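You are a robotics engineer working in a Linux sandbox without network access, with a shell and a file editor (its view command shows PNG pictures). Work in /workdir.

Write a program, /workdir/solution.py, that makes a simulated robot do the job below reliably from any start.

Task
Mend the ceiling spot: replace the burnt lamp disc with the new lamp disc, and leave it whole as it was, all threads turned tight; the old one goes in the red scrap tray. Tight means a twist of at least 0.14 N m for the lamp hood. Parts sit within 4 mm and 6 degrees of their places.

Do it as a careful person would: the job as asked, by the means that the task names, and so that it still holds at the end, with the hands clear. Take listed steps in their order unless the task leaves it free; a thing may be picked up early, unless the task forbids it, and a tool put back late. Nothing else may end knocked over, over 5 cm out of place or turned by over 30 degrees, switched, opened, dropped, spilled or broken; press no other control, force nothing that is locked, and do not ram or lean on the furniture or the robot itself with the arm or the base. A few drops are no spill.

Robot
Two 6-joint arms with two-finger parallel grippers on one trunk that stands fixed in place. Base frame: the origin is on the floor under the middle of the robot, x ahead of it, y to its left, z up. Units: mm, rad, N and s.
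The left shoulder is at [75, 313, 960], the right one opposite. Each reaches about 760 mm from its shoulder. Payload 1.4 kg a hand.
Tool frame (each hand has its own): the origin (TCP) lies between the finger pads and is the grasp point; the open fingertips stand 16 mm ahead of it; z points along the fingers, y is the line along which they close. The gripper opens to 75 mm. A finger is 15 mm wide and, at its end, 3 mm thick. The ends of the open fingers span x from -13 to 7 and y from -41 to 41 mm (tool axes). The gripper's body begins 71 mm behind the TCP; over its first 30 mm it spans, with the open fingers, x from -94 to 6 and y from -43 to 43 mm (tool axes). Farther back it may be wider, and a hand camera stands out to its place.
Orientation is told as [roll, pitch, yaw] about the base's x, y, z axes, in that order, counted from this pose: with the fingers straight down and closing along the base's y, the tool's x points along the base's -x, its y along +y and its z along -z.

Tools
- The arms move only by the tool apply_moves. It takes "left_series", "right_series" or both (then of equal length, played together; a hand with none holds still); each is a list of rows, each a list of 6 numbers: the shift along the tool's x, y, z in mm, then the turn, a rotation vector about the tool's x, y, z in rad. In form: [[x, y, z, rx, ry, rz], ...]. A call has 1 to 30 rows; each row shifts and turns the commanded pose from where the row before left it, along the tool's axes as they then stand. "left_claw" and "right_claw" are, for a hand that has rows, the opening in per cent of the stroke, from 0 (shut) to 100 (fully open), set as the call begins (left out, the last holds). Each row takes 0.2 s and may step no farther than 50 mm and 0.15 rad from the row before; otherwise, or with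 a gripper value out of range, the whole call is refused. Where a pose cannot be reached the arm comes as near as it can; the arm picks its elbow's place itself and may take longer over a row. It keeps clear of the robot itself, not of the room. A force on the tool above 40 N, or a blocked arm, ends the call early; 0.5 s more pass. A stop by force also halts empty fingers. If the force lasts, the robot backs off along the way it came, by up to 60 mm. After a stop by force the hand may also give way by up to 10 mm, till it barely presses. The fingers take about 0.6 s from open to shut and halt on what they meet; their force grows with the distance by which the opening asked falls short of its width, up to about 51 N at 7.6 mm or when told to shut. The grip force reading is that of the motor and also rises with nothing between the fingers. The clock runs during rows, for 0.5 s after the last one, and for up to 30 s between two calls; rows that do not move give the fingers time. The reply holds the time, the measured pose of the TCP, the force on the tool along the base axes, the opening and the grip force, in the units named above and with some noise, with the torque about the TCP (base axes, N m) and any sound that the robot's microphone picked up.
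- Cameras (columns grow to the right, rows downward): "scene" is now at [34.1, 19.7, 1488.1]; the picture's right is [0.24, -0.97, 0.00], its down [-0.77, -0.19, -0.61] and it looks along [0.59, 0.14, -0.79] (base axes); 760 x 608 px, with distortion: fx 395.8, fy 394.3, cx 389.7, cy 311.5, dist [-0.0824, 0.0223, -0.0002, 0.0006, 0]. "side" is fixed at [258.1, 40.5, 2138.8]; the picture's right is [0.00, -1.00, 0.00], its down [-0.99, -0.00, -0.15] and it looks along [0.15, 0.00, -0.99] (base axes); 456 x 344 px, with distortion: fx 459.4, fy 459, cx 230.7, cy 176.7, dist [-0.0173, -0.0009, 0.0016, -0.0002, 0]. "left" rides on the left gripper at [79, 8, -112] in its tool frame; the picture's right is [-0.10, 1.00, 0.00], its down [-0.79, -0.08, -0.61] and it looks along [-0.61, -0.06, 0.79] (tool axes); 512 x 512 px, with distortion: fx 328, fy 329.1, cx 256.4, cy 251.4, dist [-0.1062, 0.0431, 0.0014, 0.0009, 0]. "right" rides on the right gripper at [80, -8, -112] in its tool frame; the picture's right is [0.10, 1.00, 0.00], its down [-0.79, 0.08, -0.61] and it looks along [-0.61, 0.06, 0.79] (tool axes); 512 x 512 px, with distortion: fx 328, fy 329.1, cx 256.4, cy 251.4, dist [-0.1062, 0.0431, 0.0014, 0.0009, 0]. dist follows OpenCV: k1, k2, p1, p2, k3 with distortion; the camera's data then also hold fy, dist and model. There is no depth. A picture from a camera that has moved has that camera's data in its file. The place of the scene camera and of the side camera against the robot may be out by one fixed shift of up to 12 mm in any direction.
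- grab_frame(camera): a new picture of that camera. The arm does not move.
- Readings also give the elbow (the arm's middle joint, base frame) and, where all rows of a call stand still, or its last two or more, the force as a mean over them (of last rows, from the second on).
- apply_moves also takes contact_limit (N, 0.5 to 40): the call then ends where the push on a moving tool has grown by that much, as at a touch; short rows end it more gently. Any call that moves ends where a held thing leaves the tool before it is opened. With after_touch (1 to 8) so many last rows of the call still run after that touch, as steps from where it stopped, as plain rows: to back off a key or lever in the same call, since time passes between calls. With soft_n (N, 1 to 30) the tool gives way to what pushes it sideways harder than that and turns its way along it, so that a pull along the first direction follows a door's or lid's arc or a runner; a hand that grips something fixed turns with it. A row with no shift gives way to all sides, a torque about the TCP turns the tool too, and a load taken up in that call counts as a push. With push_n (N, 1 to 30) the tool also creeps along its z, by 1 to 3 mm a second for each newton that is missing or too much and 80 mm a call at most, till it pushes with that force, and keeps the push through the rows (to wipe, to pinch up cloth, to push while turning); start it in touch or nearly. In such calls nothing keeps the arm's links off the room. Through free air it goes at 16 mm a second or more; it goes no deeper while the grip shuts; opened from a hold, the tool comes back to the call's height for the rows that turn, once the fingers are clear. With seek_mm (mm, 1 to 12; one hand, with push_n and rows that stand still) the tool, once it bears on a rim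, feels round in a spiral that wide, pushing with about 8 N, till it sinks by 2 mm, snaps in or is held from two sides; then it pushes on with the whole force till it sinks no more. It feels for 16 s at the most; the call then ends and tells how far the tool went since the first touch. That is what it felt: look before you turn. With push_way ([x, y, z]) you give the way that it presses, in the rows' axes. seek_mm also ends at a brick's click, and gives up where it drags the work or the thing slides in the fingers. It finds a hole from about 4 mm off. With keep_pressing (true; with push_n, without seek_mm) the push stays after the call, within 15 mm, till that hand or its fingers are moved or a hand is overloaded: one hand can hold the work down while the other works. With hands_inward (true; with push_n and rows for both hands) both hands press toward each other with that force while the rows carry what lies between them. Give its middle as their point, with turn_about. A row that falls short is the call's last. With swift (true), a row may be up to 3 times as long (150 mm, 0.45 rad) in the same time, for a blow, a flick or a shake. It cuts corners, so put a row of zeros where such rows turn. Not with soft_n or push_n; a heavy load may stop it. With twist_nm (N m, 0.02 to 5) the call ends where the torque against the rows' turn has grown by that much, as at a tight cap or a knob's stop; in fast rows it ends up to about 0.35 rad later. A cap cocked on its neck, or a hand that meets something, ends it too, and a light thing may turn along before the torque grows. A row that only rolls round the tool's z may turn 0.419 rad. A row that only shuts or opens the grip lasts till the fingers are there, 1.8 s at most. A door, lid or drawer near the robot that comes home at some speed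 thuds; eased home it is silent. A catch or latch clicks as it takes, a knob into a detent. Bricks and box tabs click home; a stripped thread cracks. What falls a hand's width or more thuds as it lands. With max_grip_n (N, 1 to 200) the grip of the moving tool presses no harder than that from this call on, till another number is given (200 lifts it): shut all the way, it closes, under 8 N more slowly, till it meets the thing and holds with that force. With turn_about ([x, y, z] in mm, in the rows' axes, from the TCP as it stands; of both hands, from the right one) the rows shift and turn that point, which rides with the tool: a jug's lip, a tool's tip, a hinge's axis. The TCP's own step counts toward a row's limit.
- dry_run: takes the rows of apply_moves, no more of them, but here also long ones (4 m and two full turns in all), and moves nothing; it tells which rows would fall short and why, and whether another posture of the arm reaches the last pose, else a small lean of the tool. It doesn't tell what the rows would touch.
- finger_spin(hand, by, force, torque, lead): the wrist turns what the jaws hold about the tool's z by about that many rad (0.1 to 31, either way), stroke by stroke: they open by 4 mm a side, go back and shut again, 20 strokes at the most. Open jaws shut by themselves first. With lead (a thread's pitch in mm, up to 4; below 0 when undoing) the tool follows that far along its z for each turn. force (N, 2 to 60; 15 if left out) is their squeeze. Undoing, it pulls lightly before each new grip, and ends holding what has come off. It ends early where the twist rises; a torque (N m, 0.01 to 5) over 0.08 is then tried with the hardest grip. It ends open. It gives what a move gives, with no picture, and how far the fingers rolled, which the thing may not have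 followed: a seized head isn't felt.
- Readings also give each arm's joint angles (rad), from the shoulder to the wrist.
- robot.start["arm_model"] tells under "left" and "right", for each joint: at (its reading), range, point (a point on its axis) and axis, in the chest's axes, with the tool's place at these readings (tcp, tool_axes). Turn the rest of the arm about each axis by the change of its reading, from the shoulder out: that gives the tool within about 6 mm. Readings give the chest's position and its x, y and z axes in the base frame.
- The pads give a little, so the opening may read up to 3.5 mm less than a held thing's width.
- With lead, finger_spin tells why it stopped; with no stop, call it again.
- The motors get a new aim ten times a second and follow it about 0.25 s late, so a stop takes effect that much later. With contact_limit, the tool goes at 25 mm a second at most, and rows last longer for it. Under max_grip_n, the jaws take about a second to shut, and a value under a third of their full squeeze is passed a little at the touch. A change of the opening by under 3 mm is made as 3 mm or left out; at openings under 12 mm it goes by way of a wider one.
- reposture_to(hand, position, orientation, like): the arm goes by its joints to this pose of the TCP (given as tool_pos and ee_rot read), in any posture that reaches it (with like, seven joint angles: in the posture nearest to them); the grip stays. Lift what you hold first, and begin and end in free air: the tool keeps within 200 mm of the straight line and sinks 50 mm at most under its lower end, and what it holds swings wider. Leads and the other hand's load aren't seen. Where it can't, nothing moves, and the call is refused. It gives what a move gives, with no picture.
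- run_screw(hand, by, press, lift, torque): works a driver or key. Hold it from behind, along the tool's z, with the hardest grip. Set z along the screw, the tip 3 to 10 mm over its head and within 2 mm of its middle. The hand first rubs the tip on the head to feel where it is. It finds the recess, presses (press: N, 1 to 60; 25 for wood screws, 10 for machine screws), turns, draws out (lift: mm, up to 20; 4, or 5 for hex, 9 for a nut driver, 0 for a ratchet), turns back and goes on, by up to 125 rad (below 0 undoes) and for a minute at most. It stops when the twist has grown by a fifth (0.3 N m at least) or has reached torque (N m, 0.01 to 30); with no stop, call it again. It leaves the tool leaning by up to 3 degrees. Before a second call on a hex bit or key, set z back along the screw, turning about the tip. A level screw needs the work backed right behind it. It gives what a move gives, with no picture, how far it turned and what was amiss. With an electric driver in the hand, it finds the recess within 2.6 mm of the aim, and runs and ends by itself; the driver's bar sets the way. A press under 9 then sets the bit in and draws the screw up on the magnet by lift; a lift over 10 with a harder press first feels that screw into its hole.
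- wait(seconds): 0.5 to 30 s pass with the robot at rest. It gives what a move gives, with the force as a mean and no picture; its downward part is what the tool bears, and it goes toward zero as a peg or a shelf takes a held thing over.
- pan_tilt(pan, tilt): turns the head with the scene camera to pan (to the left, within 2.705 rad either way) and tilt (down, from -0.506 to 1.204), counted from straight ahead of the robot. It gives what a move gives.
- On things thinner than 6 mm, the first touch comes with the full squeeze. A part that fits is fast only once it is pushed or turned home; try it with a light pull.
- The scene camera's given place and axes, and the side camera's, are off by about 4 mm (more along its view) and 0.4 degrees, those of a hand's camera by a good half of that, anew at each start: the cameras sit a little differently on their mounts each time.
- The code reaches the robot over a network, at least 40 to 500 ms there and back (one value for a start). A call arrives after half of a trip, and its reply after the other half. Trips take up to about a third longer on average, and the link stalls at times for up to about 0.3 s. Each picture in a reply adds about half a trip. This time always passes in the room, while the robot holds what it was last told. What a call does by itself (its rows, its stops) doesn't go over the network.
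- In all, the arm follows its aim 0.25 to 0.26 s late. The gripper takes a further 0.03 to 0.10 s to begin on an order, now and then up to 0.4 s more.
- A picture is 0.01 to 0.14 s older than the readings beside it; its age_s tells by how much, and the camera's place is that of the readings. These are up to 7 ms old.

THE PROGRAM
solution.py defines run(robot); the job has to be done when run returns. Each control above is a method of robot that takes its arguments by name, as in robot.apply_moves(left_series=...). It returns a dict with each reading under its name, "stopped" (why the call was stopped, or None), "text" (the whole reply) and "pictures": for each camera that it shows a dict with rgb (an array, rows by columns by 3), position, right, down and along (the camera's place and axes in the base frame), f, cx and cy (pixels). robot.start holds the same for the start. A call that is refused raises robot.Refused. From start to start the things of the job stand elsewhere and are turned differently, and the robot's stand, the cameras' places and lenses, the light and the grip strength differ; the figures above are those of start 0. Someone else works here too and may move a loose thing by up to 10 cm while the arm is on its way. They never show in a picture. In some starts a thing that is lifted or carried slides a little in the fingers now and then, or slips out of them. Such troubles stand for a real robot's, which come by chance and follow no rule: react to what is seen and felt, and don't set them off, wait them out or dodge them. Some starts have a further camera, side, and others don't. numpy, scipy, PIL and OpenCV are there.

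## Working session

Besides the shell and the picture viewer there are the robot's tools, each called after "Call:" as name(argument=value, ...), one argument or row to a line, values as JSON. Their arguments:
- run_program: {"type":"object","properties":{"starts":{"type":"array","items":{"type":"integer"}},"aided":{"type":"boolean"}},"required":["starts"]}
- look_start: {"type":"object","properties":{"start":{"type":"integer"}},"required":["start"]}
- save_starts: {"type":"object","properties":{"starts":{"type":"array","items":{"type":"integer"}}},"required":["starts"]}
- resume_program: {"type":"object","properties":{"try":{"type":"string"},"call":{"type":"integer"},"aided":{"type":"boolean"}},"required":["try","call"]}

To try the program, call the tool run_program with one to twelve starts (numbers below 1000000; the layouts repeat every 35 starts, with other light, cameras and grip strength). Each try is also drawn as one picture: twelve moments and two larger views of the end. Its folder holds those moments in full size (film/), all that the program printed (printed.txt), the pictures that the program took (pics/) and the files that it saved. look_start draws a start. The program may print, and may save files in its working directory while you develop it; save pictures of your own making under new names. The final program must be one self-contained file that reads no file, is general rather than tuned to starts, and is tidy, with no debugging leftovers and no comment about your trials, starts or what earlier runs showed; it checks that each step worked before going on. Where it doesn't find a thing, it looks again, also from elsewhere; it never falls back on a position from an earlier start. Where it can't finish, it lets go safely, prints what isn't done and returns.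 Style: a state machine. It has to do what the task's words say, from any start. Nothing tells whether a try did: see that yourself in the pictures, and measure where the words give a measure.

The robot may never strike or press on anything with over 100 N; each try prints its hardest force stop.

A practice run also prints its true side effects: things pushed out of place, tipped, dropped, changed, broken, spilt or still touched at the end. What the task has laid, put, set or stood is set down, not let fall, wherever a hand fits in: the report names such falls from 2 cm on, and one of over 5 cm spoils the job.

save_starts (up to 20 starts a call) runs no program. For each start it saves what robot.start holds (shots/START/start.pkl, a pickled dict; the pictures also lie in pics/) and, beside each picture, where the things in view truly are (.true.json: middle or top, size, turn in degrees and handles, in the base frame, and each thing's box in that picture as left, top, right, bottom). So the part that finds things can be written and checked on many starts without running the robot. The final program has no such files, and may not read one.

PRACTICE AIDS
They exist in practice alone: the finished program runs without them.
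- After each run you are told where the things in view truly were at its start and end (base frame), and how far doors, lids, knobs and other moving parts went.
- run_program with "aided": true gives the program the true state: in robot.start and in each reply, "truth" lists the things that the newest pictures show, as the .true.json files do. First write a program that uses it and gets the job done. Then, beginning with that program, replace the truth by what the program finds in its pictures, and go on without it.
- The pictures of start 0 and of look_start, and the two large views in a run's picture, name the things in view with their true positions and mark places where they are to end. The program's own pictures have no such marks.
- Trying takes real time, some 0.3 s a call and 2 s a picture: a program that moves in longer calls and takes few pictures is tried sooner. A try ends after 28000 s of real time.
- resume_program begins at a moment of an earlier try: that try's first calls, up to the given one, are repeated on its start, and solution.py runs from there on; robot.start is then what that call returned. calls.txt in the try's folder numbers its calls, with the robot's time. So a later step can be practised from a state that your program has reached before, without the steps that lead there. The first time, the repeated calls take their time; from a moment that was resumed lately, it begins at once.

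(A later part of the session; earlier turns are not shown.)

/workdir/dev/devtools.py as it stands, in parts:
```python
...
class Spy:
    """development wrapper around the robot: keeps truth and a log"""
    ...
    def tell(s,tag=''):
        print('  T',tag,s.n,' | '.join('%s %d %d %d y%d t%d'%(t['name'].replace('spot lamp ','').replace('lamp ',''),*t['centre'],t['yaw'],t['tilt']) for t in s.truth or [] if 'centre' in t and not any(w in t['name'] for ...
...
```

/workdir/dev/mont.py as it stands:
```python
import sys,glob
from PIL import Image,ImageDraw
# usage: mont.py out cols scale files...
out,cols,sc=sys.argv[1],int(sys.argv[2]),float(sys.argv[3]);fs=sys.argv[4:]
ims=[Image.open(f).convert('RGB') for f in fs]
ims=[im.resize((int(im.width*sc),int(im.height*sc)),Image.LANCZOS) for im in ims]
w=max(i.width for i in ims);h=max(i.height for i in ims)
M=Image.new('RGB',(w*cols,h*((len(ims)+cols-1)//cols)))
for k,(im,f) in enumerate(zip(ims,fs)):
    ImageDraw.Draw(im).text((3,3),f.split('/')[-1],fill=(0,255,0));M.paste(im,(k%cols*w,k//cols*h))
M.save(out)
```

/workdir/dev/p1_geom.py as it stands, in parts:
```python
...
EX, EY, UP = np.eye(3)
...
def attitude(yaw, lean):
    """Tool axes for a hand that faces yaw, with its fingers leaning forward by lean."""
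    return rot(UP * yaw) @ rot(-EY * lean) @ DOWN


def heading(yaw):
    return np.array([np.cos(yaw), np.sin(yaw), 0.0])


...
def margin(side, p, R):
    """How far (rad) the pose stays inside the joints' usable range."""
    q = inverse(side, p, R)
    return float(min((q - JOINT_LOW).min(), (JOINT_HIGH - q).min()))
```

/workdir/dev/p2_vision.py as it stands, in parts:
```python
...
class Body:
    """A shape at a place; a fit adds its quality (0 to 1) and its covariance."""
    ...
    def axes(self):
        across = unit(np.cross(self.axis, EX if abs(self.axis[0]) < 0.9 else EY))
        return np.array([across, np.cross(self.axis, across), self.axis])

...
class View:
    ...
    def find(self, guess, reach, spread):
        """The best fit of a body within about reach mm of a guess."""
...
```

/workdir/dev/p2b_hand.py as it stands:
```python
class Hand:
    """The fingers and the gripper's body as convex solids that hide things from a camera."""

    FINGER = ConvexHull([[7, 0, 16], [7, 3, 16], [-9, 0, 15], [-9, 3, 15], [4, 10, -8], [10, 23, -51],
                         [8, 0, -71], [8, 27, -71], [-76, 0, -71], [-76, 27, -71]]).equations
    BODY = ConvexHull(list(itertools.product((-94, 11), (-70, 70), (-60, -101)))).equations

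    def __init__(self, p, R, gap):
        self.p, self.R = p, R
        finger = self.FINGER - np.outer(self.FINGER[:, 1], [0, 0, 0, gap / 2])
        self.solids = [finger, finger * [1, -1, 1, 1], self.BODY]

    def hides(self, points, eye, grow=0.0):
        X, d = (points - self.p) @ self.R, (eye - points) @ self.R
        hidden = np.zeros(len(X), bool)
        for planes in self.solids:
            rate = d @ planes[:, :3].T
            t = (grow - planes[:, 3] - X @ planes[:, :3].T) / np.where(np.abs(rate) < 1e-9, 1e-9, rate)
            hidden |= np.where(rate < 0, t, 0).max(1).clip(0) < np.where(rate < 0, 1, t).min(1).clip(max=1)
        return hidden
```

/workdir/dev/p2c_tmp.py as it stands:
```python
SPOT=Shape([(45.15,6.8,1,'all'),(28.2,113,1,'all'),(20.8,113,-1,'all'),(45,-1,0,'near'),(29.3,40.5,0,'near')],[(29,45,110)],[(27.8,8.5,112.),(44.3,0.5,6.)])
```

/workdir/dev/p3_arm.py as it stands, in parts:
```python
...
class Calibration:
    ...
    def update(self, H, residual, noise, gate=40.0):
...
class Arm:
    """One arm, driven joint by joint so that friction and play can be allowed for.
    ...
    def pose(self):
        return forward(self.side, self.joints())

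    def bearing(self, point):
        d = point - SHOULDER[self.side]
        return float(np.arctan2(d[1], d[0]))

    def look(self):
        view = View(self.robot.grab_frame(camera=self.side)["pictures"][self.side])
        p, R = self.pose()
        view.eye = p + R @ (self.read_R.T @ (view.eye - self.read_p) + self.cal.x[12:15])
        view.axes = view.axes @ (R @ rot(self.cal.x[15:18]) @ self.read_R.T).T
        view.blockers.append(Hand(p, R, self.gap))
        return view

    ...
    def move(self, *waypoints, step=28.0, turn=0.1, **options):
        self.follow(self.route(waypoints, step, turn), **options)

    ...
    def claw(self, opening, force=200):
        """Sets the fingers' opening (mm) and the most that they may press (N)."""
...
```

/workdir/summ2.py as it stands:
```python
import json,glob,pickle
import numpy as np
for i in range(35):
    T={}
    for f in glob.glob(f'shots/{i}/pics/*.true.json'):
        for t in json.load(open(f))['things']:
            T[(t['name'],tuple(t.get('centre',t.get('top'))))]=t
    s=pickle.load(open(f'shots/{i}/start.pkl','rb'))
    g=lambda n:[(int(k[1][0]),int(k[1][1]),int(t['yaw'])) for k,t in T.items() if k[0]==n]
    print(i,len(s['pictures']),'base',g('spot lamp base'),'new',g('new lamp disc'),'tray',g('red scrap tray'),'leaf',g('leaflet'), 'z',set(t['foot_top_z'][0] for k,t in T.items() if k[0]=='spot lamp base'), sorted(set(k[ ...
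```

```bash
cd /workdir/dev; cat p3_arm.py devtools.py e7.py; ls ../runs
```

```text
# ---------------------------------------------------------------- arm control

DEAD_BAND = np.array([6.0, 20.0, 16.0, 10.0, 11.0, 10.0]) / 1000
PLAY = np.array([3.2, 1.8, 0.7, 0.7, 2.0, 1.7]) / 1000
STIFFNESS = np.array([80.0, 80.0, 80.0, 10.0, 10.0, 10.0]) * 1000


class Trouble(Exception):
    """A step did not work out; the state machine decides what comes next."""


class Calibration:
    """Kalman filter for what lies between the motors' readings and the true hand and camera.

    State: joint offsets, joint flex under the hand's weight, the camera's shift and turn on
    its mount, and the foot of the upright thing that serves as the target.
    """

    def __init__(self, side):
        self.side = side
        self.x = np.zeros(21)
        self.x[9:11] = 0.008, 0.005
        sigma = [0.02] * 6 + [0, 0.001, 0.002, 0.008, 0.008, 0] + [2.0] * 3 + [0.003] * 3 + [0] * 3
        self.P = np.diag(np.square(sigma))

    def weight_torque(self, q):
        points, axes, R = chain(self.side, q)
        return (np.cross(points[5] + 50 * R[:, 2] - points[:-1], -0.012 * UP) * axes).sum(1)

    def joint_error(self, q):
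        return self.x[:6] + self.x[6:12] * self.weight_torque(q)

    def set_target(self, foot, across, height):
        self.x[18:] = foot
        self.P[18:], self.P[:, 18:] = 0, 0
        self.P[18:, 18:] = np.diag(np.square([across, across, height]))

    def sensitivity(self, q, eye, point):
        """How a thing that the camera sees at point shifts and turns with the state."""
        points, axes, R = chain(self.side, q)
        joints = np.vstack([np.cross(axes, point - points[:-1]).T, axes.T])
        mount = np.block([[R, np.cross(R.T, point - eye).T], [np.zeros((3, 3)), R]])
        return np.hstack([joints, joints * self.weight_torque(q), mount, -np.eye(6, 3)])

    def update(self, H, residual, noise, gate=40.0):
        S = H @ self.P @ H.T + noise
        if residual @ np.linalg.solve(S, residual) > gate:
            return False
        gain = np.linalg.solve(S, H @ self.P).T
        self.x = self.x + gain @ residual
        self.P = self.P - gain @ S @ gain.T
        return True

    def observe(self, q, eye, body):
        residual = np.r_[self.x[18:] - body.foot, turn_onto(body.axis, UP)[:2]]
        noise = body.cov[:5, :5] + np.diag(np.square([0.5, 0.5, 0.5, 0.0015, 0.0015]))
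        return self.update(self.sensitivity(q, eye, body.foot)[:5], residual, noise)


class Arm:
    """One arm, driven joint by joint so that friction and play can be allowed for.

    Poses given to it and taken from it are true ones, by its calibration.
    """

    def __init__(self, robot, side):
        self.robot, self.side = robot, side
        self.cal = Calibration(side)
        self.band = DEAD_BAND.copy()
        self.way, self.slack, self.load = np.zeros(6), np.zeros(6), np.zeros(6)
        self.doubt = np.array([np.diag([(0.6 * b) ** 2, (0.2 * b) ** 2]) for b in DEAD_BAND])
        self.read(robot.start)
        self.aim = self.motors.copy()

    def read(self, reply):
        roll, pitch, yaw = reply[self.side + "_ee_rot"]
        self.read_R = rot(UP * yaw) @ rot(EY * pitch) @ rot(EX * roll) @ DOWN
        self.read_p = np.array(reply[self.side + "_tool_pos"], float)
        self.motors = inverse(self.side, self.read_p, self.read_R)
        self.gap = reply[self.side + "_finger_gap"]
        self.force = np.array(reply.get(self.side + "_mean force", reply[self.side + "_ft_force"]))
        self.torque = np.array(reply[self.side + "_ft_torque"])

    def joints(self):
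        return self.motors + self.slack + self.cal.joint_error(self.motors)

    def pose(self):
        return forward(self.side, self.joints())

    def bearing(self, point):
        d = point - SHOULDER[self.side]
        return float(np.arctan2(d[1], d[0]))

    def look(self):
        view = View(self.robot.grab_frame(camera=self.side)["pictures"][self.side])
        p, R = self.pose()
        view.eye = p + R @ (self.read_R.T @ (view.eye - self.read_p) + self.cal.x[12:15])
        view.axes = view.axes @ (R @ rot(self.cal.x[15:18]) @ self.read_R.T).T
        view.blockers.append(Hand(p, R, self.gap))
        return view

    def send(self, aims, **options):
        """Plays joint aims as rows. Gives the reason if the robot did not carry them out."""
        rows, (p, R) = [], forward(self.side, self.aim)
        for start, end in zip([self.aim] + aims, aims):
            goal_p, goal_R = forward(self.side, end)
            n = int(max(np.linalg.norm(goal_p - p) / 46, np.linalg.norm(rotvec(R.T @ goal_R)) / 0.14)) + 1
            for k in range(1, n + 1):
                next_p, next_R = forward(self.side, start + (end - start) * k / n)
                rows.append(np.r_[R.T @ (next_p - p), rotvec(R.T @ next_R)].tolist())
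                p, R = next_p, next_R
        self.aim = aims[-1]
        for part in np.array_split(rows, -(-len(rows) // 30)):
            reply = self.robot.apply_moves(**{self.side + "_series": part.tolist()}, **options)
            self.read(reply)
            if reply["stopped"] or "out of reach" in reply["text"]:
                self.aim, self.way, self.load = self.motors.copy(), np.zeros(6), np.zeros(6)
                self.doubt[:, 0, 0] += self.band**2
                return reply["stopped"] or "out of reach"
        return None

    def follow(self, poses, press=0.0, twist=0.0, free=True, fine=False, **options):
        """Leads the hand through poses, pressing down (N) and twisting about the vertical (N m)."""
        before, lag = self.motors, self.aim - self.motors - self.load
        motors, slack, way, run, aims = before, self.slack, self.way, np.zeros(6), []
        wrench = np.array([0, 0, -press, 0, 0, 1000 * twist])
        for p, R in poses:
            q = inverse(self.side, p, R)
            if (q < JOINT_LOW - 0.09).any() or (q > JOINT_HIGH + 0.06).any():
                raise Trouble("a pose is out of the %s arm's reach" % self.side)
            step = q - self.cal.joint_error(q) - motors - slack
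            moving = np.abs(step) > (0.0005 if fine else 0.001) * np.array([1, 1, 1, 2, 2, 4])
            turned = moving & (np.sign(step) != way)
            way = np.where(moving, np.sign(step), way)
            run = np.where(turned, 0, run) + moving * np.abs(step)
            motors = np.where(moving, motors + slack + step + PLAY * way, motors)
            slack = np.where(moving, -PLAY * way, slack)
            lag = np.where(turned | (run > 0.02), way * self.band * (0.85 if fine else 1), lag)
            load = jacobian(self.side, q).T @ wrench / STIFFNESS
            aims.append(motors + lag + load)
        self.way, self.load = way, load
        stopped = self.send(aims + aims[-1:], **options)
        self.slack = np.where(run > 0.02, slack, np.clip(self.slack + before - self.motors, -PLAY, PLAY))
        if stopped:
            raise Trouble("the %s arm was stopped: %s" % (self.side, stopped))
        if free and not press and not twist:
            self.learn_friction(run > 0.015, np.abs(self.motors - before).max())

    def learn_friction(self, moved, distance):
        """Updates, for joints that ran, where the command truly lies and how far they trail it."""
        self.doubt[:, 0, 0] += (0.004 * min(distance, 1.0)) ** 2 + 0.0005**2
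        self.aim = self.aim.copy()
        for i in np.flatnonzero(moved):
            h, P = np.array([1.0, self.way[i]]), self.doubt[i]
            surprise = self.aim[i] - self.motors[i] - self.way[i] * self.band[i]
            gain = P @ h / (h @ P @ h + 0.003**2)
            self.aim[i] -= gain[0] * surprise
            self.band[i] = np.clip(self.band[i] + gain[1] * surprise, 0.4 * DEAD_BAND[i], 2 * DEAD_BAND[i])
            self.doubt[i] = P - np.outer(gain, h @ P)

    def route(self, waypoints, step, turn):
        poses, (p, R) = [], self.pose()
        for goal_p, goal_R in waypoints:
            w = rotvec(goal_R @ R.T)
            n = int(max(np.linalg.norm(goal_p - p) / step, np.linalg.norm(w) / turn)) + 1
            poses += [(p + (goal_p - p) * k / n, rot(w * k / n) @ R) for k in range(1, n + 1)]
            p, R = goal_p, goal_R
        return poses

    def move(self, *waypoints, step=28.0, turn=0.1, **options):
        self.follow(self.route(waypoints, step, turn), **options)

    def settle(self, p, R, within=0.6, tries=5, **options):
        """Nudges the hand until it rests at the pose."""
        for _ in range(tries):
            now_p, now_R = self.pose()
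            if np.linalg.norm(now_p - p) < within and np.linalg.norm(rotvec(R @ now_R.T)) < 0.012 * within:
                return True
            self.follow([(p, R)], fine=True, **options)
        return False

    def claw(self, opening, force=200):
        """Sets the fingers' opening (mm) and the most that they may press (N)."""
        before = self.motors
        options = {self.side + "_claw": min(100.0, opening / 0.75), "max_grip_n": force}
        stopped = self.send([self.aim], **options)
        self.slack = np.clip(self.slack + before - self.motors, -PLAY, PLAY)
        if stopped:
            raise Trouble("the %s arm was stopped: %s" % (self.side, stopped))


import pickle,time
np.set_printoptions(precision=2,suppress=True,linewidth=170)
class Spy:
    """development wrapper around the robot: keeps truth and a log"""
    def __init__(s,robot):
        s._r=robot;s.start=robot.start;s.Refused=robot.Refused;s.truth=robot.start.get('truth');s.n=0;s.last=robot.start;s.log=[]
    def __getattr__(s,name):
        def f(**kw):
            r=getattr(s._r,name)(**kw);s.n+=1
            if 'truth' in r:s.truth=r['truth']
            if 'clock' in r:s.last=r
            extra=[l for l in r['text'].split('\n') if not l.startswith(('left_','right_','chest','head','clock','left joints','right joints','taken'))]
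            if extra:print('  !',s.n,name,extra)
            return r
        return f
    def true(s,name):
        for t in s.truth or []:
            if t['name']==name:return t
    def foot(s,name):
        t=s.true(name);return np.array(t['centre'][:2]+[t['foot_top_z'][0]])
    def tell(s,tag=''):
        print('  T',tag,s.n,' | '.join('%s %d %d %d y%d t%d'%(t['name'].replace('spot lamp ','').replace('lamp ',''),*t['centre'],t['yaw'],t['tilt']) for t in s.truth or [] if 'centre' in t and not any(w in t['name'] for w in('leaflet','tray','pump','press','riser','spout','vent'))))
def quick_cal(robot,A,foot,n=9):
    A.cal.set_target(foot,5,.5);rad=A.bearing(foot);far=max(0,(span(foot,SHOULDER[A.side])-440)/250)
    plan=[(0,.15,200),(0,0,160),(-.9,.1,175),(-.9,.45,150),(0,.5,150),(.9,.45,150),(.9,.1,175),(0,.25,150)]
    for dy,lean,h in plan:
        R=attitude(rad+dy,lean+far);p=foot+UP*h-heading(rad+dy)*(10+110*(lean+far))
        if margin(A.side,p,R)<0: print('skip');continue
        A.move((p,R));v=A.look();g=Body(SPOT,A.cal.x[18:]);b=v.find(g,25,(20,20,.08))
        ok=b.quality>.55 and A.cal.observe(A.joints(),v.eye,b)
        print('cal',round(b.quality,2),b.foot-g.foot,b.axis[:2]*1000,ok)
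    print((A.cal.x[:12]*1000).round(),A.cal.x[12:15],A.cal.x[15:18]*1000,A.cal.x[18:],'band',A.band*1000)
def park(A):
    A.move((SHOULDER[A.side]+[200,30*np.sign(SHOULDER[A.side][1]),30],attitude(0,.1)))
def run(robot):
    robot=Spy(robot);L=Arm(robot,'left');foot=robot.foot('spot lamp base')
    park(Arm(robot,'right'));quick_cal(robot,L,foot);foot=L.cal.x[18:].copy();rad=L.bearing(foot)
    at=lambda a:attitude(rad+a,.26)
    L.move((foot+UP*150,at(-1.3)));L.move((foot+UP*95,at(-1.3)),step=15)
    for k in range(16):
        p=foot+UP*(95+k*.6)
        L.move((p,at(-1.3)));L.claw(0)
        L.follow([(p,at(-1.3))]*3+[(p,at(a)) for a in np.linspace(-1.3,1.3,22)],press=15)
        e=L.pose()[0]-p;T=L.torque[2]
        L.follow([(p,at(1.3))],free=False);L.claw(75);v=L.look();robot.tell()
        b=v.find(Body(SPOT,foot),5,(5,5,.02));print(k,e,T,b.foot-foot,round(b.quality,2),robot.true('lamp hood')['foot_top_z']);foot[:2]=b.foot[:2]
        L.follow([(at_height(foot,p[2]),at(a)) for a in np.linspace(1.3,-1.3,21)])
003_start0
004_start1
005_start1
006_start1
007_start1
007_start2
007_start6
008_start1
009_start1
010_start1
011_start1
012_start1
013_start1
```

View /workdir/start0/pics/000_scene.png

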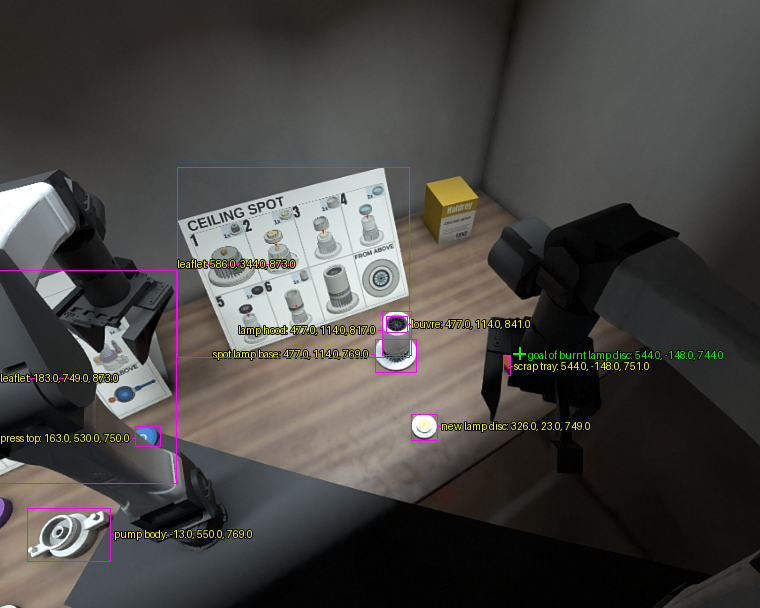

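```bash
cd /workdir; ls runs/013_start1 runs/013_start1/film; ls runs/013_start1/pics | tail -8; tail -n 20 runs/013_start1/calls.txt | cut -c1-200; cat runs/013_start1/printed.txt | tail -n 45 | cut -c1-260; python3 summ2.py | head -40
```

```text
runs/013_start1:
calls.txt
film
film.png
pics
printed.txt
solution.py

runs/013_start1/film:
00_0s.png
01_18s.png
02_37s.png
03_53s.png
04_77s.png
05_102s.png
06_126s.png
07_150s.png
08_177s.png
09_201s.png
10_247s.png
11_287s.png
136_left.json
136_left.png
144_left.json
144_left.png
152_left.json
152_left.png
160_left.json
160_left.png
112 241.3 s apply_moves
113 247.1 s apply_moves
114 248.4 s apply_moves
115 249.4 s apply_moves
116 249.6 s grab_frame
117 254.7 s apply_moves
118 255.7 s apply_moves
119 257.3 s apply_moves
120 263.1 s apply_moves
121 264.2 s apply_moves
122 265.4 s apply_moves
123 265.6 s grab_frame
124 270.7 s apply_moves
125 271.7 s apply_moves
126 273.3 s apply_moves
127 279.1 s apply_moves
128 280.2 s apply_moves
129 281.2 s apply_moves
130 281.3 s grab_frame
131 286.5 s apply_moves
cal 0.63 [ 1.69 -7.35  3.91] [-17.71  28.62] True
cal 0.63 [-0.55 -0.28 -0.  ] [-2.14  2.31] True
cal 0.62 [2.56 1.81 0.02] [4.37 0.43] True
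cal 0.86 [-2.09 -0.82 -0.08] [ 0.36 -0.93] True
cal 0.91 [-1.07  0.97  1.1 ] [ 0.15 -4.75] True
cal 0.86 [-1.24  0.12  0.9 ] [0.76 1.59] True
cal 0.53 [ 0.6   1.54 -6.68] [-3.25 -1.45] False
cal 0.72 [ 0.54  0.11 -0.22] [-1.2  -0.08] True
[  1.   6.  -1.  21. -13.  -2.   0.   0.   1.   3.   8.   0.] [-2.96 -0.7   1.04] [-1.81  1.09  0.14] [347.21 113.21 740.11] band [ 4.48 19.3  16.94 12.65 10.82 11.82]
  T  25 base 348 116 769 y-84 t0 | new disc 260 262 749 y-88 t0 | frosted lens 347 115 830 y-84 t0 | louvre 347 115 841 y-84 t0 | hood 348 116 818 y55 t0
0 [-7.15 -0.32 -0.96] -0.08 [-4.38  4.6   0.78] 0.65 [781.0, 854.0]
  T  32 base 346 116 769 y-84 t0 | new disc 260 262 749 y-88 t0 | frosted lens 345 115 830 y-84 t0 | louvre 345 115 841 y-84 t0 | hood 346 116 818 y-154 t0
1 [-4.47 -2.19 -2.52] -0.04 [-1.27  0.69 -1.52] 0.57 [782.0, 855.0]
  T  39 base 347 118 769 y-84 t0 | new disc 260 262 749 y-88 t0 | frosted lens 346 117 830 y-84 t0 | louvre 346 117 841 y-84 t0 | hood 347 118 819 y-4 t0
2 [-4.89 -3.28 -3.23] -0.05 [-0.11  1.4   1.66] 0.63 [782.0, 855.0]
  T  46 base 346 119 769 y-82 t0 | new disc 260 262 749 y-88 t0 | frosted lens 344 118 830 y-82 t0 | louvre 344 118 841 y-82 t0 | hood 346 119 819 y145 t0
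3 [-3.6  -2.08 -2.82] -0.05 [-0.18  1.11  0.21] 0.53 [783.0, 856.0]
  T  53 base 346 120 769 y-81 t0 | new disc 260 262 749 y-88 t0 | frosted lens 345 120 830 y-81 t0 | louvre 344 120 841 y-81 t0 | hood 346 120 820 y-65 t0
4 [-3.33 -2.91 -0.82] -0.05 [-0.05  0.76  0.28] 0.6 [784.0, 857.0]
  T  60 base 344 121 769 y-82 t0 | new disc 260 262 749 y-88 t0 | frosted lens 342 121 830 y-81 t0 | louvre 342 121 841 y-82 t0 | hood 344 121 821 y85 t0
5 [-6.11 -1.71 -3.4 ] -0.05 [-2.15  1.88 -0.33] 0.54 [784.0, 857.0]
  T  67 base 343 123 769 y-81 t0 | new disc 260 262 749 y-88 t0 | frosted lens 341 122 830 y-81 t0 | louvre 341 123 841 y-82 t0 | hood 343 123 821 y-126 t0
6 [-3.66 -1.13 -1.02] -0.09 [ 0.07  2.14 -0.06] 0.55 [785.0, 858.0]
  T  74 base 343 123 769 y-81 t0 | new disc 260 262 749 y-88 t0 | frosted lens 342 123 830 y-80 t0 | louvre 342 123 841 y-80 t0 | hood 342 123 821 y23 t0
7 [-2.65 -2.43 -0.91] -0.09 [-1.35 -0.41  0.22] 0.56 [785.0, 858.0]
  T  81 base 343 123 769 y-81 t0 | new disc 260 262 749 y-88 t0 | frosted lens 342 123 830 y-80 t0 | louvre 342 123 841 y-80 t0 | hood 343 123 821 y171 t0
8 [-2.01 -1.23 -1.89] -0.11 [-0.16  0.05 -0.36] 0.53 [785.0, 858.0]
  T  88 base 343 123 769 y-81 t0 | new disc 260 262 749 y-88 t0 | frosted lens 342 123 830 y-80 t0 | louvre 342 123 841 y-80 t0 | hood 343 123 821 y-38 t0
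9 [-1.23 -2.17  0.38] -0.08 [ 0.2   0.05 -0.3 ] 0.51 [785.0, 858.0]
  T  95 base 341 124 769 y-80 t0 | new disc 260 262 749 y-88 t0 | frosted lens 341 123 830 y-79 t0 | louvre 341 124 841 y-79 t0 | hood 342 124 821 y113 t0
10 [-4.33 -3.03 -3.01] -0.12 [-1.6   0.49  0.03] 0.52 [785.0, 858.0]
  T  102 base 341 124 769 y-80 t0 | new disc 260 262 749 y-88 t0 | frosted lens 341 123 830 y-79 t0 | louvre 341 124 841 y-79 t0 | hood 341 124 821 y-97 t0
11 [-2.93 -2.51 -2.52] -0.1 [-0.07  0.77 -0.2 ] 0.52 [785.0, 858.0]
  T  109 base 341 124 769 y-80 t0 | new disc 260 262 749 y-88 t0 | frosted lens 340 123 830 y-79 t0 | louvre 341 124 841 y-79 t0 | hood 341 124 821 y54 t0
12 [-1.67 -3.1  -0.23] -0.11 [ 0.02 -0.29  0.16] 0.53 [785.0, 858.0]
  T  116 base 341 124 769 y-80 t0 | new disc 260 262 749 y-88 t0 | frosted lens 340 124 830 y-79 t0 | louvre 341 124 841 y-79 t0 | hood 341 125 821 y-157 t0
13 [-2.88 -2.9  -2.5 ] -0.1 [-0.46  0.23 -0.16] 0.53 [785.0, 858.0]
  T  123 base 340 125 769 y-80 t0 | new disc 260 262 749 y-88 t0 | frosted lens 339 124 830 y-79 t0 | louvre 339 125 841 y-79 t0 | hood 340 125 821 y-7 t0
14 [-3.42 -2.73 -3.68] -0.1 [-1.24  0.87 -0.05] 0.52 [785.0, 858.0]
  T  130 base 340 125 769 y-79 t0 | new disc 260 262 749 y-88 t0 | frosted lens 340 123 830 y-78 t0 | louvre 340 124 841 y-78 t0 | hood 339 125 821 y142 t0
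15 [-1.49 -2.61 -1.13] -0.11 [ 0.51 -0.12  0.24] 0.54 [785.0, 858.0]
0 4 base [(477, 114, 31)] new [(326, 23, 172)] tray [(544, -148, -45)] leaf [(183, 749, -45), (586, 344, -52)] z {740.0} ['press top', 'pump body', 'riser pipe']
1 4 base [(350, 112, -92)] new [(260, 262, -88)] tray [(474, -7, -45)] leaf [(468, 379, -27)] z {740.0} []
2 4 base [(437, -9, -53)] new [(433, 181, -98)] tray [(583, 75, 90)] leaf [] z {740.0} ['spout']
3 4 base [(494, 135, -108)] new [(263, 152, -41)] tray [(509, -113, -45)] leaf [(147, 784, -45), (568, 346, -45)] z {740.0} ['press top', 'pump body', 'riser pipe']
4 4 base [(450, 38, -68)] new [(379, 173, 132)] tray [(615, -78, -45)] leaf [(616, 371, -34)] z {740.0} ['spout']
5 4 base [(408, 230, -86)] new [(196, 158, -41)] tray [(509, -42, -45)] leaf [(490, 399, -44)] z {740.0} ['press top', 'vent cap']
6 4 base [(390, 25, -45)] new [(338, 147, 95)] tray [(545, -78, -45)] leaf [(535, 382, -29)] z {740.0} []
7 4 base [(541, 109, -36)] new [(437, 64, 38)] tray [(651, -42, -45)] leaf [(678, 319, -25)] z {740.0} ['spout']
8 4 base [(431, 320, -25)] new [(343, 143, -46)] tray [(489, 155, -80)] leaf [(589, 423, -47)] z {740.0} ['spout', 'vent cap']
9 4 base [(369, 193, -8)] new [(254, 295, 51)] tray [(509, 28, -45)] leaf [(585, 479, -50)] z {740.0} ['riser pipe', 'spout']
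10 4 base [(528, 109, 5)] new [(261, 69, -93)] tray [(509, -113, -45)] leaf [(540, 368, -49)] z {740.0} []
11 4 base [(316, 99, -51)] new [(209, 197, 81)] tray [(509, -113, -45)] leaf [(479, 312, -33)] z {740.0} []
12 4 base [(383, 211, -45)] new [(492, 42, -80)] tray [(580, -42, -45)] leaf [(546, 377, -28)] z {740.0} ['riser pipe', 'spout', 'vent cap']
13 4 base [(458, 105, -69)] new [(300, 73, -55)] tray [(545, -148, -45)] leaf [(639, 229, -51)] z {740.0} []
14 4 base [(435, 218, -48)] new [(593, 129, 93)] tray [(615, -7, -45)] leaf [(657, 397, -52)] z {740.0} ['spout']
15 4 base [(488, 80, -87)] new [(290, 83, 77)] tray [(544, -78, -45)] leaf [(569, 291, -49)] z {740.0} []
16 4 base [(413, 135, -56)] new [(289, 371, 110)] tray [(509, -42, -45)] leaf [(500, 451, -34)] z {740.0} ['spout']
17 4 base [(503, 101, -102)] new [(476, -21, -98)] tray [(614, -119, 47)] leaf [] z {740.0} ['spout']
18 4 base [(545, 156, -135)] new [(357, 49, 162)] tray [(380, -190, -90)] leaf [] z {740.0} ['spout']
19 4 base [(468, 33, -49)] new [(324, 92, 54)] tray [(545, -148, -45)] leaf [(565, 329, -51)] z {740.0} ['riser pipe']
20 4 base [(484, 80, -75)] new [(322, 264, -172)] tray [(513, 292, -38)] leaf [(676, 451, -46)] z {740.0} []
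21 4 base [(380, 107, 4)] new [(265, 25, 85)] tray [(545, -148, -45)] leaf [(572, 271, -46)] z {740.0} ['press top']
22 4 base [(322, 141, -63)] new [(459, 181, -154)] tray [(509, -42, -45)] leaf [(591, 363, -36)] z {740.0} ['spout']
23 4 base [(514, 35, -66)] new [(342, -45, 97)] tray [(545, -148, -45)] leaf [(596, 291, -46)] z {740.0} []
24 4 base [(460, 140, -58)] new [(323, 23, -21)] tray [(544, -148, -45)] leaf [(604, 303, -43)] z {740.0} []
25 4 base [(514, 61, 24)] new [(408, 142, 54)] tray [(686, -78, -45)] leaf [] z {740.0} ['riser pipe', 'spout', 'vent cap']
26 4 base [(394, 99, -9)] new [(382, 267, -122)] tray [(509, -113, -45)] leaf [(604, 312, -53)] z {740.0} []
27 4 base [(350, 130, 0)] new [(274, 331, -103)] tray [(419, 260, 124)] leaf [(581, 388, -44)] z {740.0} ['spout']
28 4 base [(462, 197, -24)] new [(351, 269, -58)] tray [(544, -7, -45)] leaf [(577, 429, -30)] z {740.0} ['spout']
29 4 base [(422, 262, -23)] new [(302, 155, 151)] tray [(509, 28, -45)] leaf [(574, 424, -39)] z {740.0} ['spout']
30 4 base [(517, -108, -81)] new [(291, 271, -130)] tray [(376, 67, 56)] leaf [(594, 238, -35)] z {740.0} []
31 4 base [(485, 146, -88)] new [(337, 193, -60)] tray [(544, -7, -45)] leaf [(631, 390, -28)] z {740.0} ['spout']
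32 4 base [(534, 166, -43)] new [(465, 329, 133)] tray [(374, 161, 47)] leaf [(622, 413, -46)] z {740.0} ['riser pipe', 'vent cap']
33 4 base [(379, 48, -18)] new [(317, 148, -134)] tray [(474, -78, -45)] leaf [(519, 254, -53)] z {740.0} []
34 4 base [(324, 152, -42)] new [(463, -46, -82)] tray [(544, -148, -45)] leaf [(574, 242, -35)] z {740.0} []
```

```bash
cd /workdir/dev; cat >> devtools.py <<'EOF'
def save_arm(A,name):
    pickle.dump({k:(v if k!='cal' else v.__dict__) for k,v in A.__dict__.items() if k!='robot'},open(name,'wb'))
def load_arm(robot,side,name):
    A=Arm(robot,side);d=pickle.load(open(name,'rb'));A.cal.__dict__.update(d.pop('cal'));A.__dict__.update(d);return A
def keep(v,name):
    b=v.blockers[0]
    pickle.dump(dict(rgb=v.rgb,position=v.eye,right=v.axes[0],down=v.axes[1],along=v.axes[2],f=v.focal[0],fy=v.focal[1],cx=v.centre[0],cy=v.centre[1],dist=v.dist,hand=(b.p,b.R,getattr(b,'gap',75))),open(name+'.pkl','wb'))
    cv2.imwrite(name+'.png',v.rgb[...,::-1])
EOF
sed -i 's/self.p, self.R = p, R$/self.p, self.R, self.gap = p, R, gap/' p2b_hand.py
cat > e8.py <<'EOF'
def run(robot):
    robot=Spy(robot);L=Arm(robot,'left')
    L.cal.x[:12]=np.array([1,6,-1,21,-13,-2,0,0,1,3,8,0])/1000;L.cal.x[12:15]=[-2.96,-.7,1.04];L.cal.x[15:18]=np.array([-1.81,1.09,.14])/1000
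    foot=np.array([337.5,123.,740.]);rad=L.bearing(foot)
    at=lambda a,l=.26:attitude(rad+a,l)
    L.move((foot+UP*170,at(-1.3)));L.move((foot+UP*170,at(-.5,.45)));L.move((foot+UP*170-heading(rad)*50,at(0,.4)))
    v=L.look();b=v.find(Body(SPOT,foot),8,(5,5,.02));print(b.foot,b.quality);foot[:2]=b.foot[:2];robot.tell();keep(v,'a0')
    L.move((foot+UP*150,at(0)));L.move((foot+UP*100,at(0)),step=12);L.claw(0,25);print(L.gap,L.pose()[0]-foot)
    keep(L.look(),'a1')
    L.move((foot+UP*185,at(0)),step=8);keep(L.look(),'a2');robot.tell()
    goal=np.array([385.,235,740])
    L.move((goal+UP*185,at(0)));L.move((goal+UP*75,at(0)));keep(L.look(),'a3');robot.tell()
    for z in (65,60,57,54,51):
        L.move((goal+UP*z,at(0)),step=5,free=False);print(z,L.pose()[0]-goal,L.force)
    L.claw(75);L.move((goal+UP*150,at(0)),step=15);keep(L.look(),'a4');robot.tell()
    for k,(dy,lean,h) in enumerate([(0,.15,170),(0,0,135),(-.9,.1,145),(-.9,.55,135),(0,.7,125),(.9,.55,135),(0,.25,135)]):
        R=attitude(rad+dy,lean);p=foot+UP*h-heading(rad+dy)*(10+110*lean)
        print(margin('left',p,R))
        if margin('left',p,R)<0:continue
        L.move((p,R));keep(L.look(),'b%d'%k)
    robot.tell();print(robot.truth);save_arm(L,'L.pkl');print(foot)
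EOF
cat > build.sh <<'EOF'
#!/bin/bash
cd /workdir/dev; cat p1_geom.py p2_vision.py p2b_hand.py p2c_tmp.py p3_arm.py devtools.py $1 > ../solution.py; python3 -m py_compile ../solution.py
EOF
chmod +x build.sh; ./build.sh e8.py
```

```text
(no output)
```

Call:
resume_program(
  try="013_start1",
  call=131,
  aided=true,
)

```text
start 1: the program ran to its end; ended at 334 s after 35 calls; force stops 0; side effects: none; picture: runs/014_start1/film.png
truly, at the start (base frame, mm): spot lamp base middle [350.0, 112.0, 769.0], turned -92.0 degrees; new lamp disc middle [260.0, 262.0, 749.0], turned -88.0 degrees; frosted lens middle [350.0, 112.0, 830.0], turned -92.0 degrees; louvre middle [350.0, 112.0, 841.0], turned -92.0 degrees; lamp hood middle [350.0, 112.0, 817.0], turned -92.0 degrees; red scrap tray top [474.0, -7.0, 744.0], turned -45.0 degrees; leaflet middle [468.0, 379.0, 873.0], turned -27.0 degrees; scrap tray middle [474.0, -7.0, 751.0], turned -45.0 degrees
truly, at the end (base frame, mm): spot lamp base middle [339.0, 125.0, 769.0], turned -79.0 degrees; new lamp disc middle [260.0, 262.0, 749.0], turned -88.0 degrees; reflector middle [340.0, 124.0, 816.0], turned -79.0 degrees; frosted lens middle [340.0, 124.0, 830.0], turned -78.0 degrees; louvre middle [340.0, 124.0, 841.0], turned -79.0 degrees; lamp hood middle [391.0, 233.0, 776.0], turned 143.0 degrees; burnt lamp disc middle [340.0, 124.0, 801.0], turned -79.0 degrees; red scrap tray top [474.0, -7.0, 744.0], turned -45.0 degrees; scrap tray middle [474.0, -7.0, 751.0], turned -45.0 degrees; leaflet middle [468.0, 379.0, 873.0], turned -27.0 degrees
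 | louvre 340 124 841 y-79 t0 | hood 338 127 905 y143 t1 | burnt disc 340 124 801 y-79 t0
  T  13 base 339 125 769 y-79 t0 | new disc 260 262 749 y-88 t0 | reflector 340 124 816 y-79 t0 | frosted lens 340 124 830 y-78 t0 | louvre 340 124 841 y-79 t0 | hood 389 233 796 y143 t0 | burnt disc 340 124 801 y-79 t0 | carton 834 212 805 y-55 t0
65 [ 0.37 -0.62 64.97] [-0.1 -0.7  0. ]
60 [-0.13 -1.17 60.04] [-2.  -0.3 -0.5]
57 [-1.86 -0.32 55.98] [-0.3 -0.3 -0.2]
54 [-1.7   0.88 53.87] [-0.4 -0.9  2. ]
51 [-1.53  0.94 53.55] [-1.2 -0.7  4. ]
  T  21 base 339 125 769 y-79 t0 | new disc 260 262 749 y-88 t0 | reflector 340 124 816 y-79 t0 | frosted lens 340 124 830 y-78 t0 | louvre 340 124 841 y-79 t0 | hood 391 233 776 y143 t0 | burnt disc 340 124 801 y-79 t0
0.5559574363759507
0.4966139696442209
0.5534054750960002
0.6613572977360365
0.11245098098012996
0.6539922612027365
0.7392656439063336
  T  35 base 339 125 769 y-79 t0 | new disc 260 262 749 y-88 t0 | reflector 340 124 816 y-79 t0 | frosted lens 340 124 830 y-78 t0 | louvre 340 124 841 y-79 t0 | hood 391 233 776 y143 t0 | burnt disc 340 124 801 y-79 t0
[{'name': 'spot lamp base', 'centre': [339.0, 125.0, 769.0], 'size': [90.0, 90.0, 58.0], 'yaw': -79.0, 'tilt': 0, 'foot_top_z': [740.0, 798.0]}, {'name': 'new lamp disc', 'centre': [260.0, 262.0, 749.0], 'size': [47.0, 47.0, 18.0], 'yaw': -88.0, 'tilt': 0, 'foot_top_z': [740.0, 758.0]}, {'name': 'reflector', 'centre': [340.0, 124.0, 816.0], 'size': [47.0, 47.0, 24.0], 'yaw': -79.0, 'tilt': 0, 'foot_top_z': [804.0, 828.0]}, {'name': 'frosted lens', 'centre': [340.0, 124.0, 830.0], 'size': [47.0, 47.0, 17.0], 'yaw': -78.0, 'tilt': 0, 'foot_top_z': [822.0, 839.0]}, {'name': 'louvre', 'centre': [340.0, 124.0, 841.0], 'size': [47.0, 47.0, 16.0], 'yaw': -79.0, 'tilt': 0, 'foot_top_z':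 [833.0, 849.0]}, {'name': 'lamp hood', 'centre': [391.0, 233.0, 776.0], 'size': [58.0, 58.0, 73.0], 'yaw': 143.0, 'tilt': 0, 'foot_top_z': [740.0, 813.0]}, {'name': 'burnt lamp disc', 'centre': [340.0, 124.0, 801.0], 'size': [47.0, 47.0, 18.0], 'yaw': -79.0, 'tilt': 0, 'foot_top_z': [792.0, 810.0]}, {'name': 'red scrap tray', 'top': [474.0, -7.0, 744.0], 'size': [110.0, 80.0], 'yaw': -45.0}, {'name': 'scrap tray', 'centre': [474.0, -7.0, 751.0], 'size': [120.0, 90.0, 22.0], 'yaw': -45.0, 'tilt': 0, 'foot_top_z': [740.0, 762.0]}, {'name': 'leaflet', 'centre': [468.0, 379.0, 873.0], 'size': [420.0, 193.0, 265.0], 'yaw': -27.0, 'tilt': 0, 'foot_top_z': [740.0, 1005.0]}]
[334.41 127.18 740.  ]
```

```bash
cd /workdir; cat runs/014_start1/printed.txt | head -8 | cut -c1-260; cd runs/014_start1; python3 ../../dev/mont.py /tmp/m1.png 3 1 a0.png a1.png a2.png a3.png a4.png b0.png; python3 ../../dev/mont.py /tmp/m2.png 3 1 b1.png b2.png b3.png b4.png b5.png b6.png
```

```text
[334.41 127.18 744.91] 0.7535618698399799
  T  4 base 340 125 769 y-79 t0 | new disc 260 262 749 y-88 t0 | frosted lens 340 123 830 y-78 t0 | louvre 340 124 841 y-78 t0 | hood 339 125 821 y142 t0
57.4 [ -1.25  -0.66 100.  ]
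  T  10 base 339 125 769 y-79 t0 | new disc 260 262 749 y-88 t0 | reflector 340 124 816 y-79 t0 | frosted lens 340 124 830 y-78 t0 | louvre 340 124 841 y-79 t0 | hood 338 127 905 y143 t1 | burnt disc 340 124 801 y-79 t0
  T  13 base 339 125 769 y-79 t0 | new disc 260 262 749 y-88 t0 | reflector 340 124 816 y-79 t0 | frosted lens 340 124 830 y-78 t0 | louvre 340 124 841 y-79 t0 | hood 389 233 796 y143 t0 | burnt disc 340 124 801 y-79 t0 | carton 834 212 805 y-55 t0
65 [ 0.37 -0.62 64.97] [-0.1 -0.7  0. ]
60 [-0.13 -1.17 60.04] [-2.  -0.3 -0.5]
57 [-1.86 -0.32 55.98] [-0.3 -0.3 -0.2]
```

View /tmp/m1.png

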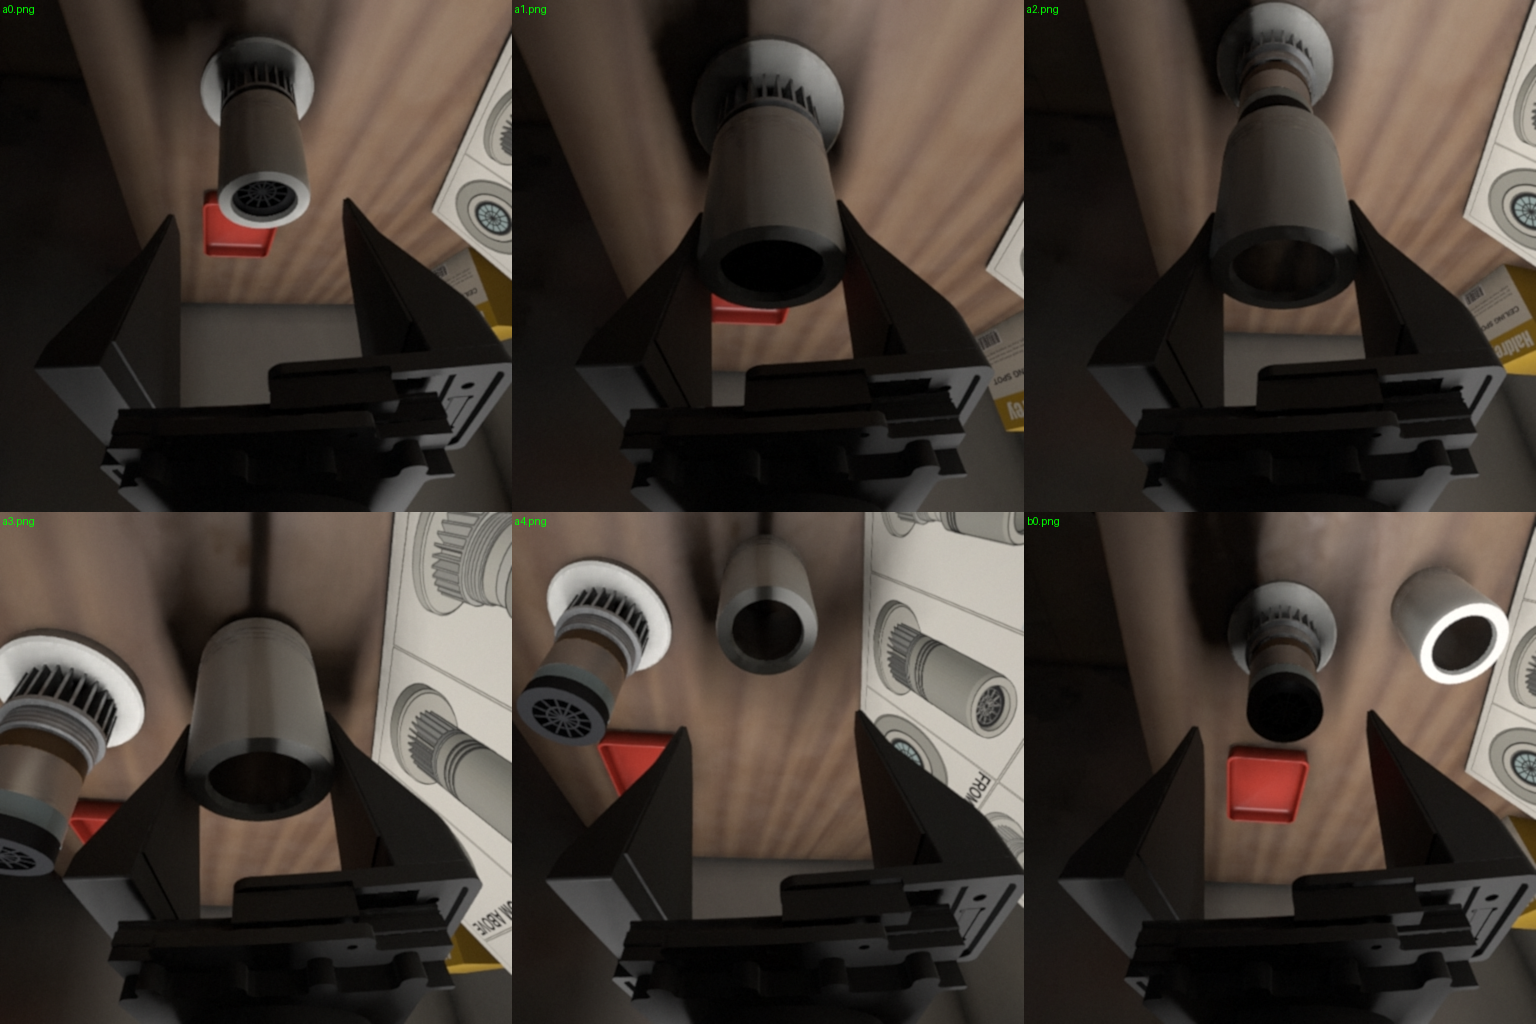

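View /tmp/m2.png

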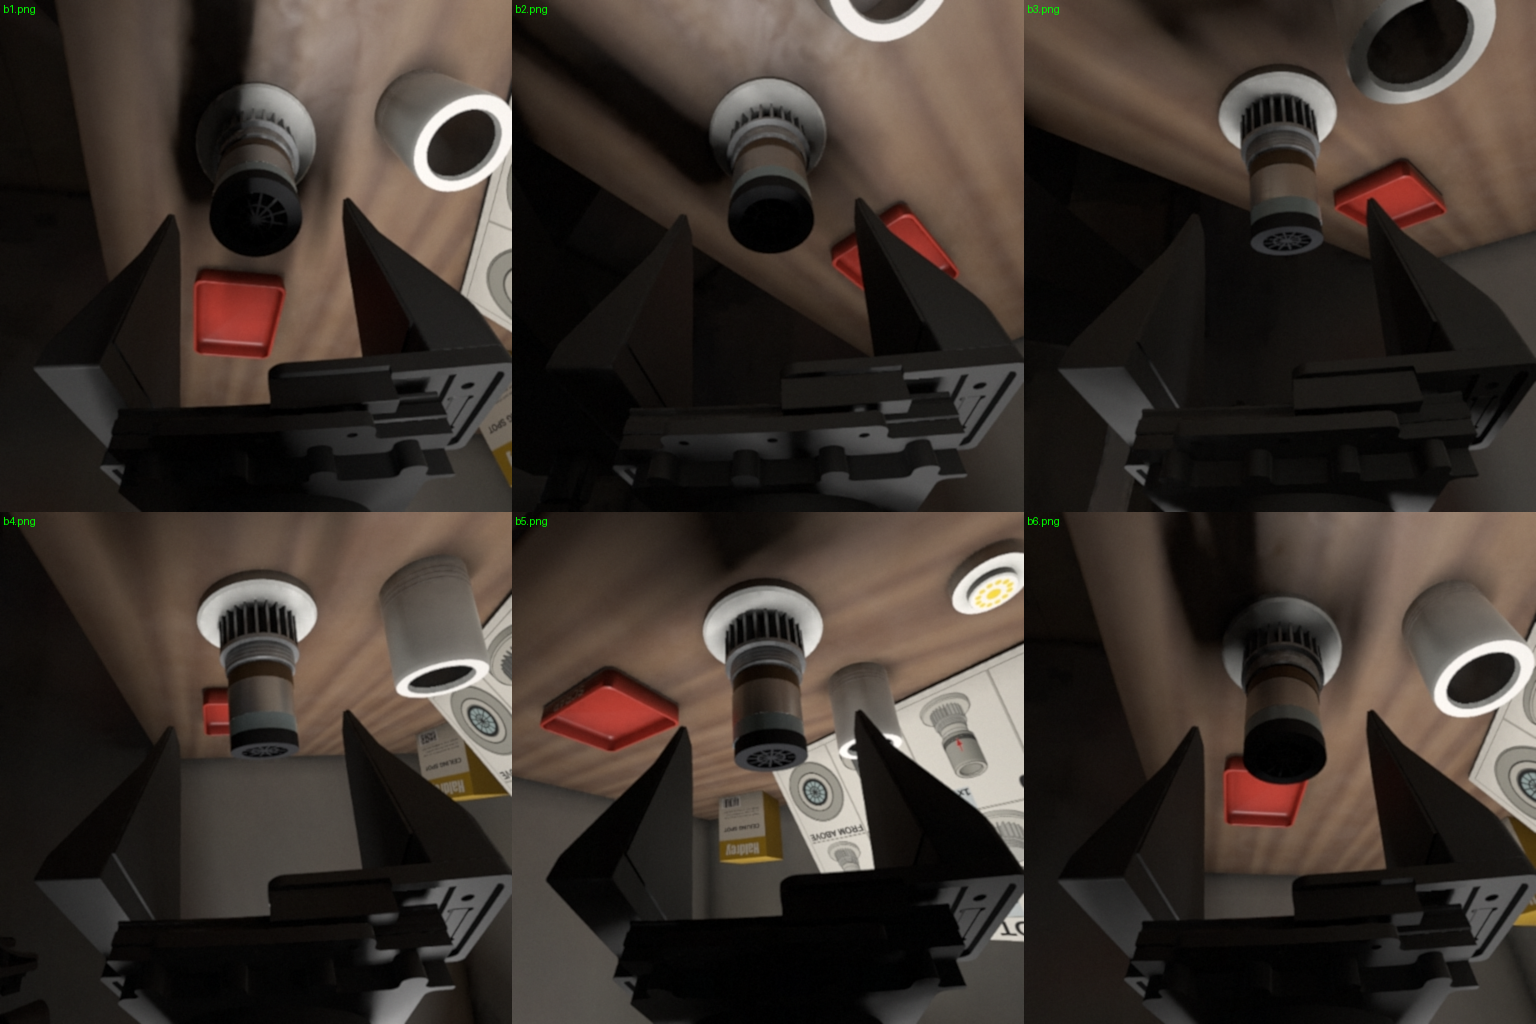

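```bash
cd /workdir/runs/014_start1; python3 -c "
import cv2,numpy as np
o=[]
for n,(x,y) in (('b3',(185,50)),('b4',(175,50)),('b5',(175,55))):
    im=cv2.imread(n+'.png')[y:y+215,x:x+150].astype(float);im=255*(im/255)**.6
    o.append(cv2.resize(im,None,fx=3.5,fy=3.5,interpolation=cv2.INTER_CUBIC)[::-1,::-1])
cv2.imwrite('/tmp/z.png',np.hstack(o).clip(0,255).astype('uint8'))"; cat /workdir/dev/vis0.py | sed -n 1,200p | grep -n "def " 
```

```text
3:def unit(v): return v/np.linalg.norm(v,axis=-1,keepdims=True)
4:def frame_of(a):
7:    def __init__(s,pic,mask=None):
21:    def px(s,X):
25:    def ray(s,uv):
29:    def at(s,img,uv,interp=cv2.INTER_LINEAR):
33:    def edge(s,uv,n,sign,interp=cv2.INTER_LINEAR):
37:def hidden(X,eye,solids):
46:def outline(v,shape,o,a,gap=3.):
65:def sweep(v,shape,o,a,reach,step=1.5):
72:def measure(v,shape,o,a,W):
83:def refine(v,shape,o,a,sp=20.,sa=.1,widths=(6,4,3,2,1.5,1.5)):
95:def draw(v,items,zoom=3,size=260):
101:def sheet(ims,cols,fn):
108:def geo_step(items,shape,fixed=(),W=1.5):
124:def plain(x): return str(x).replace('np.float64(','(').replace('((','(')
```

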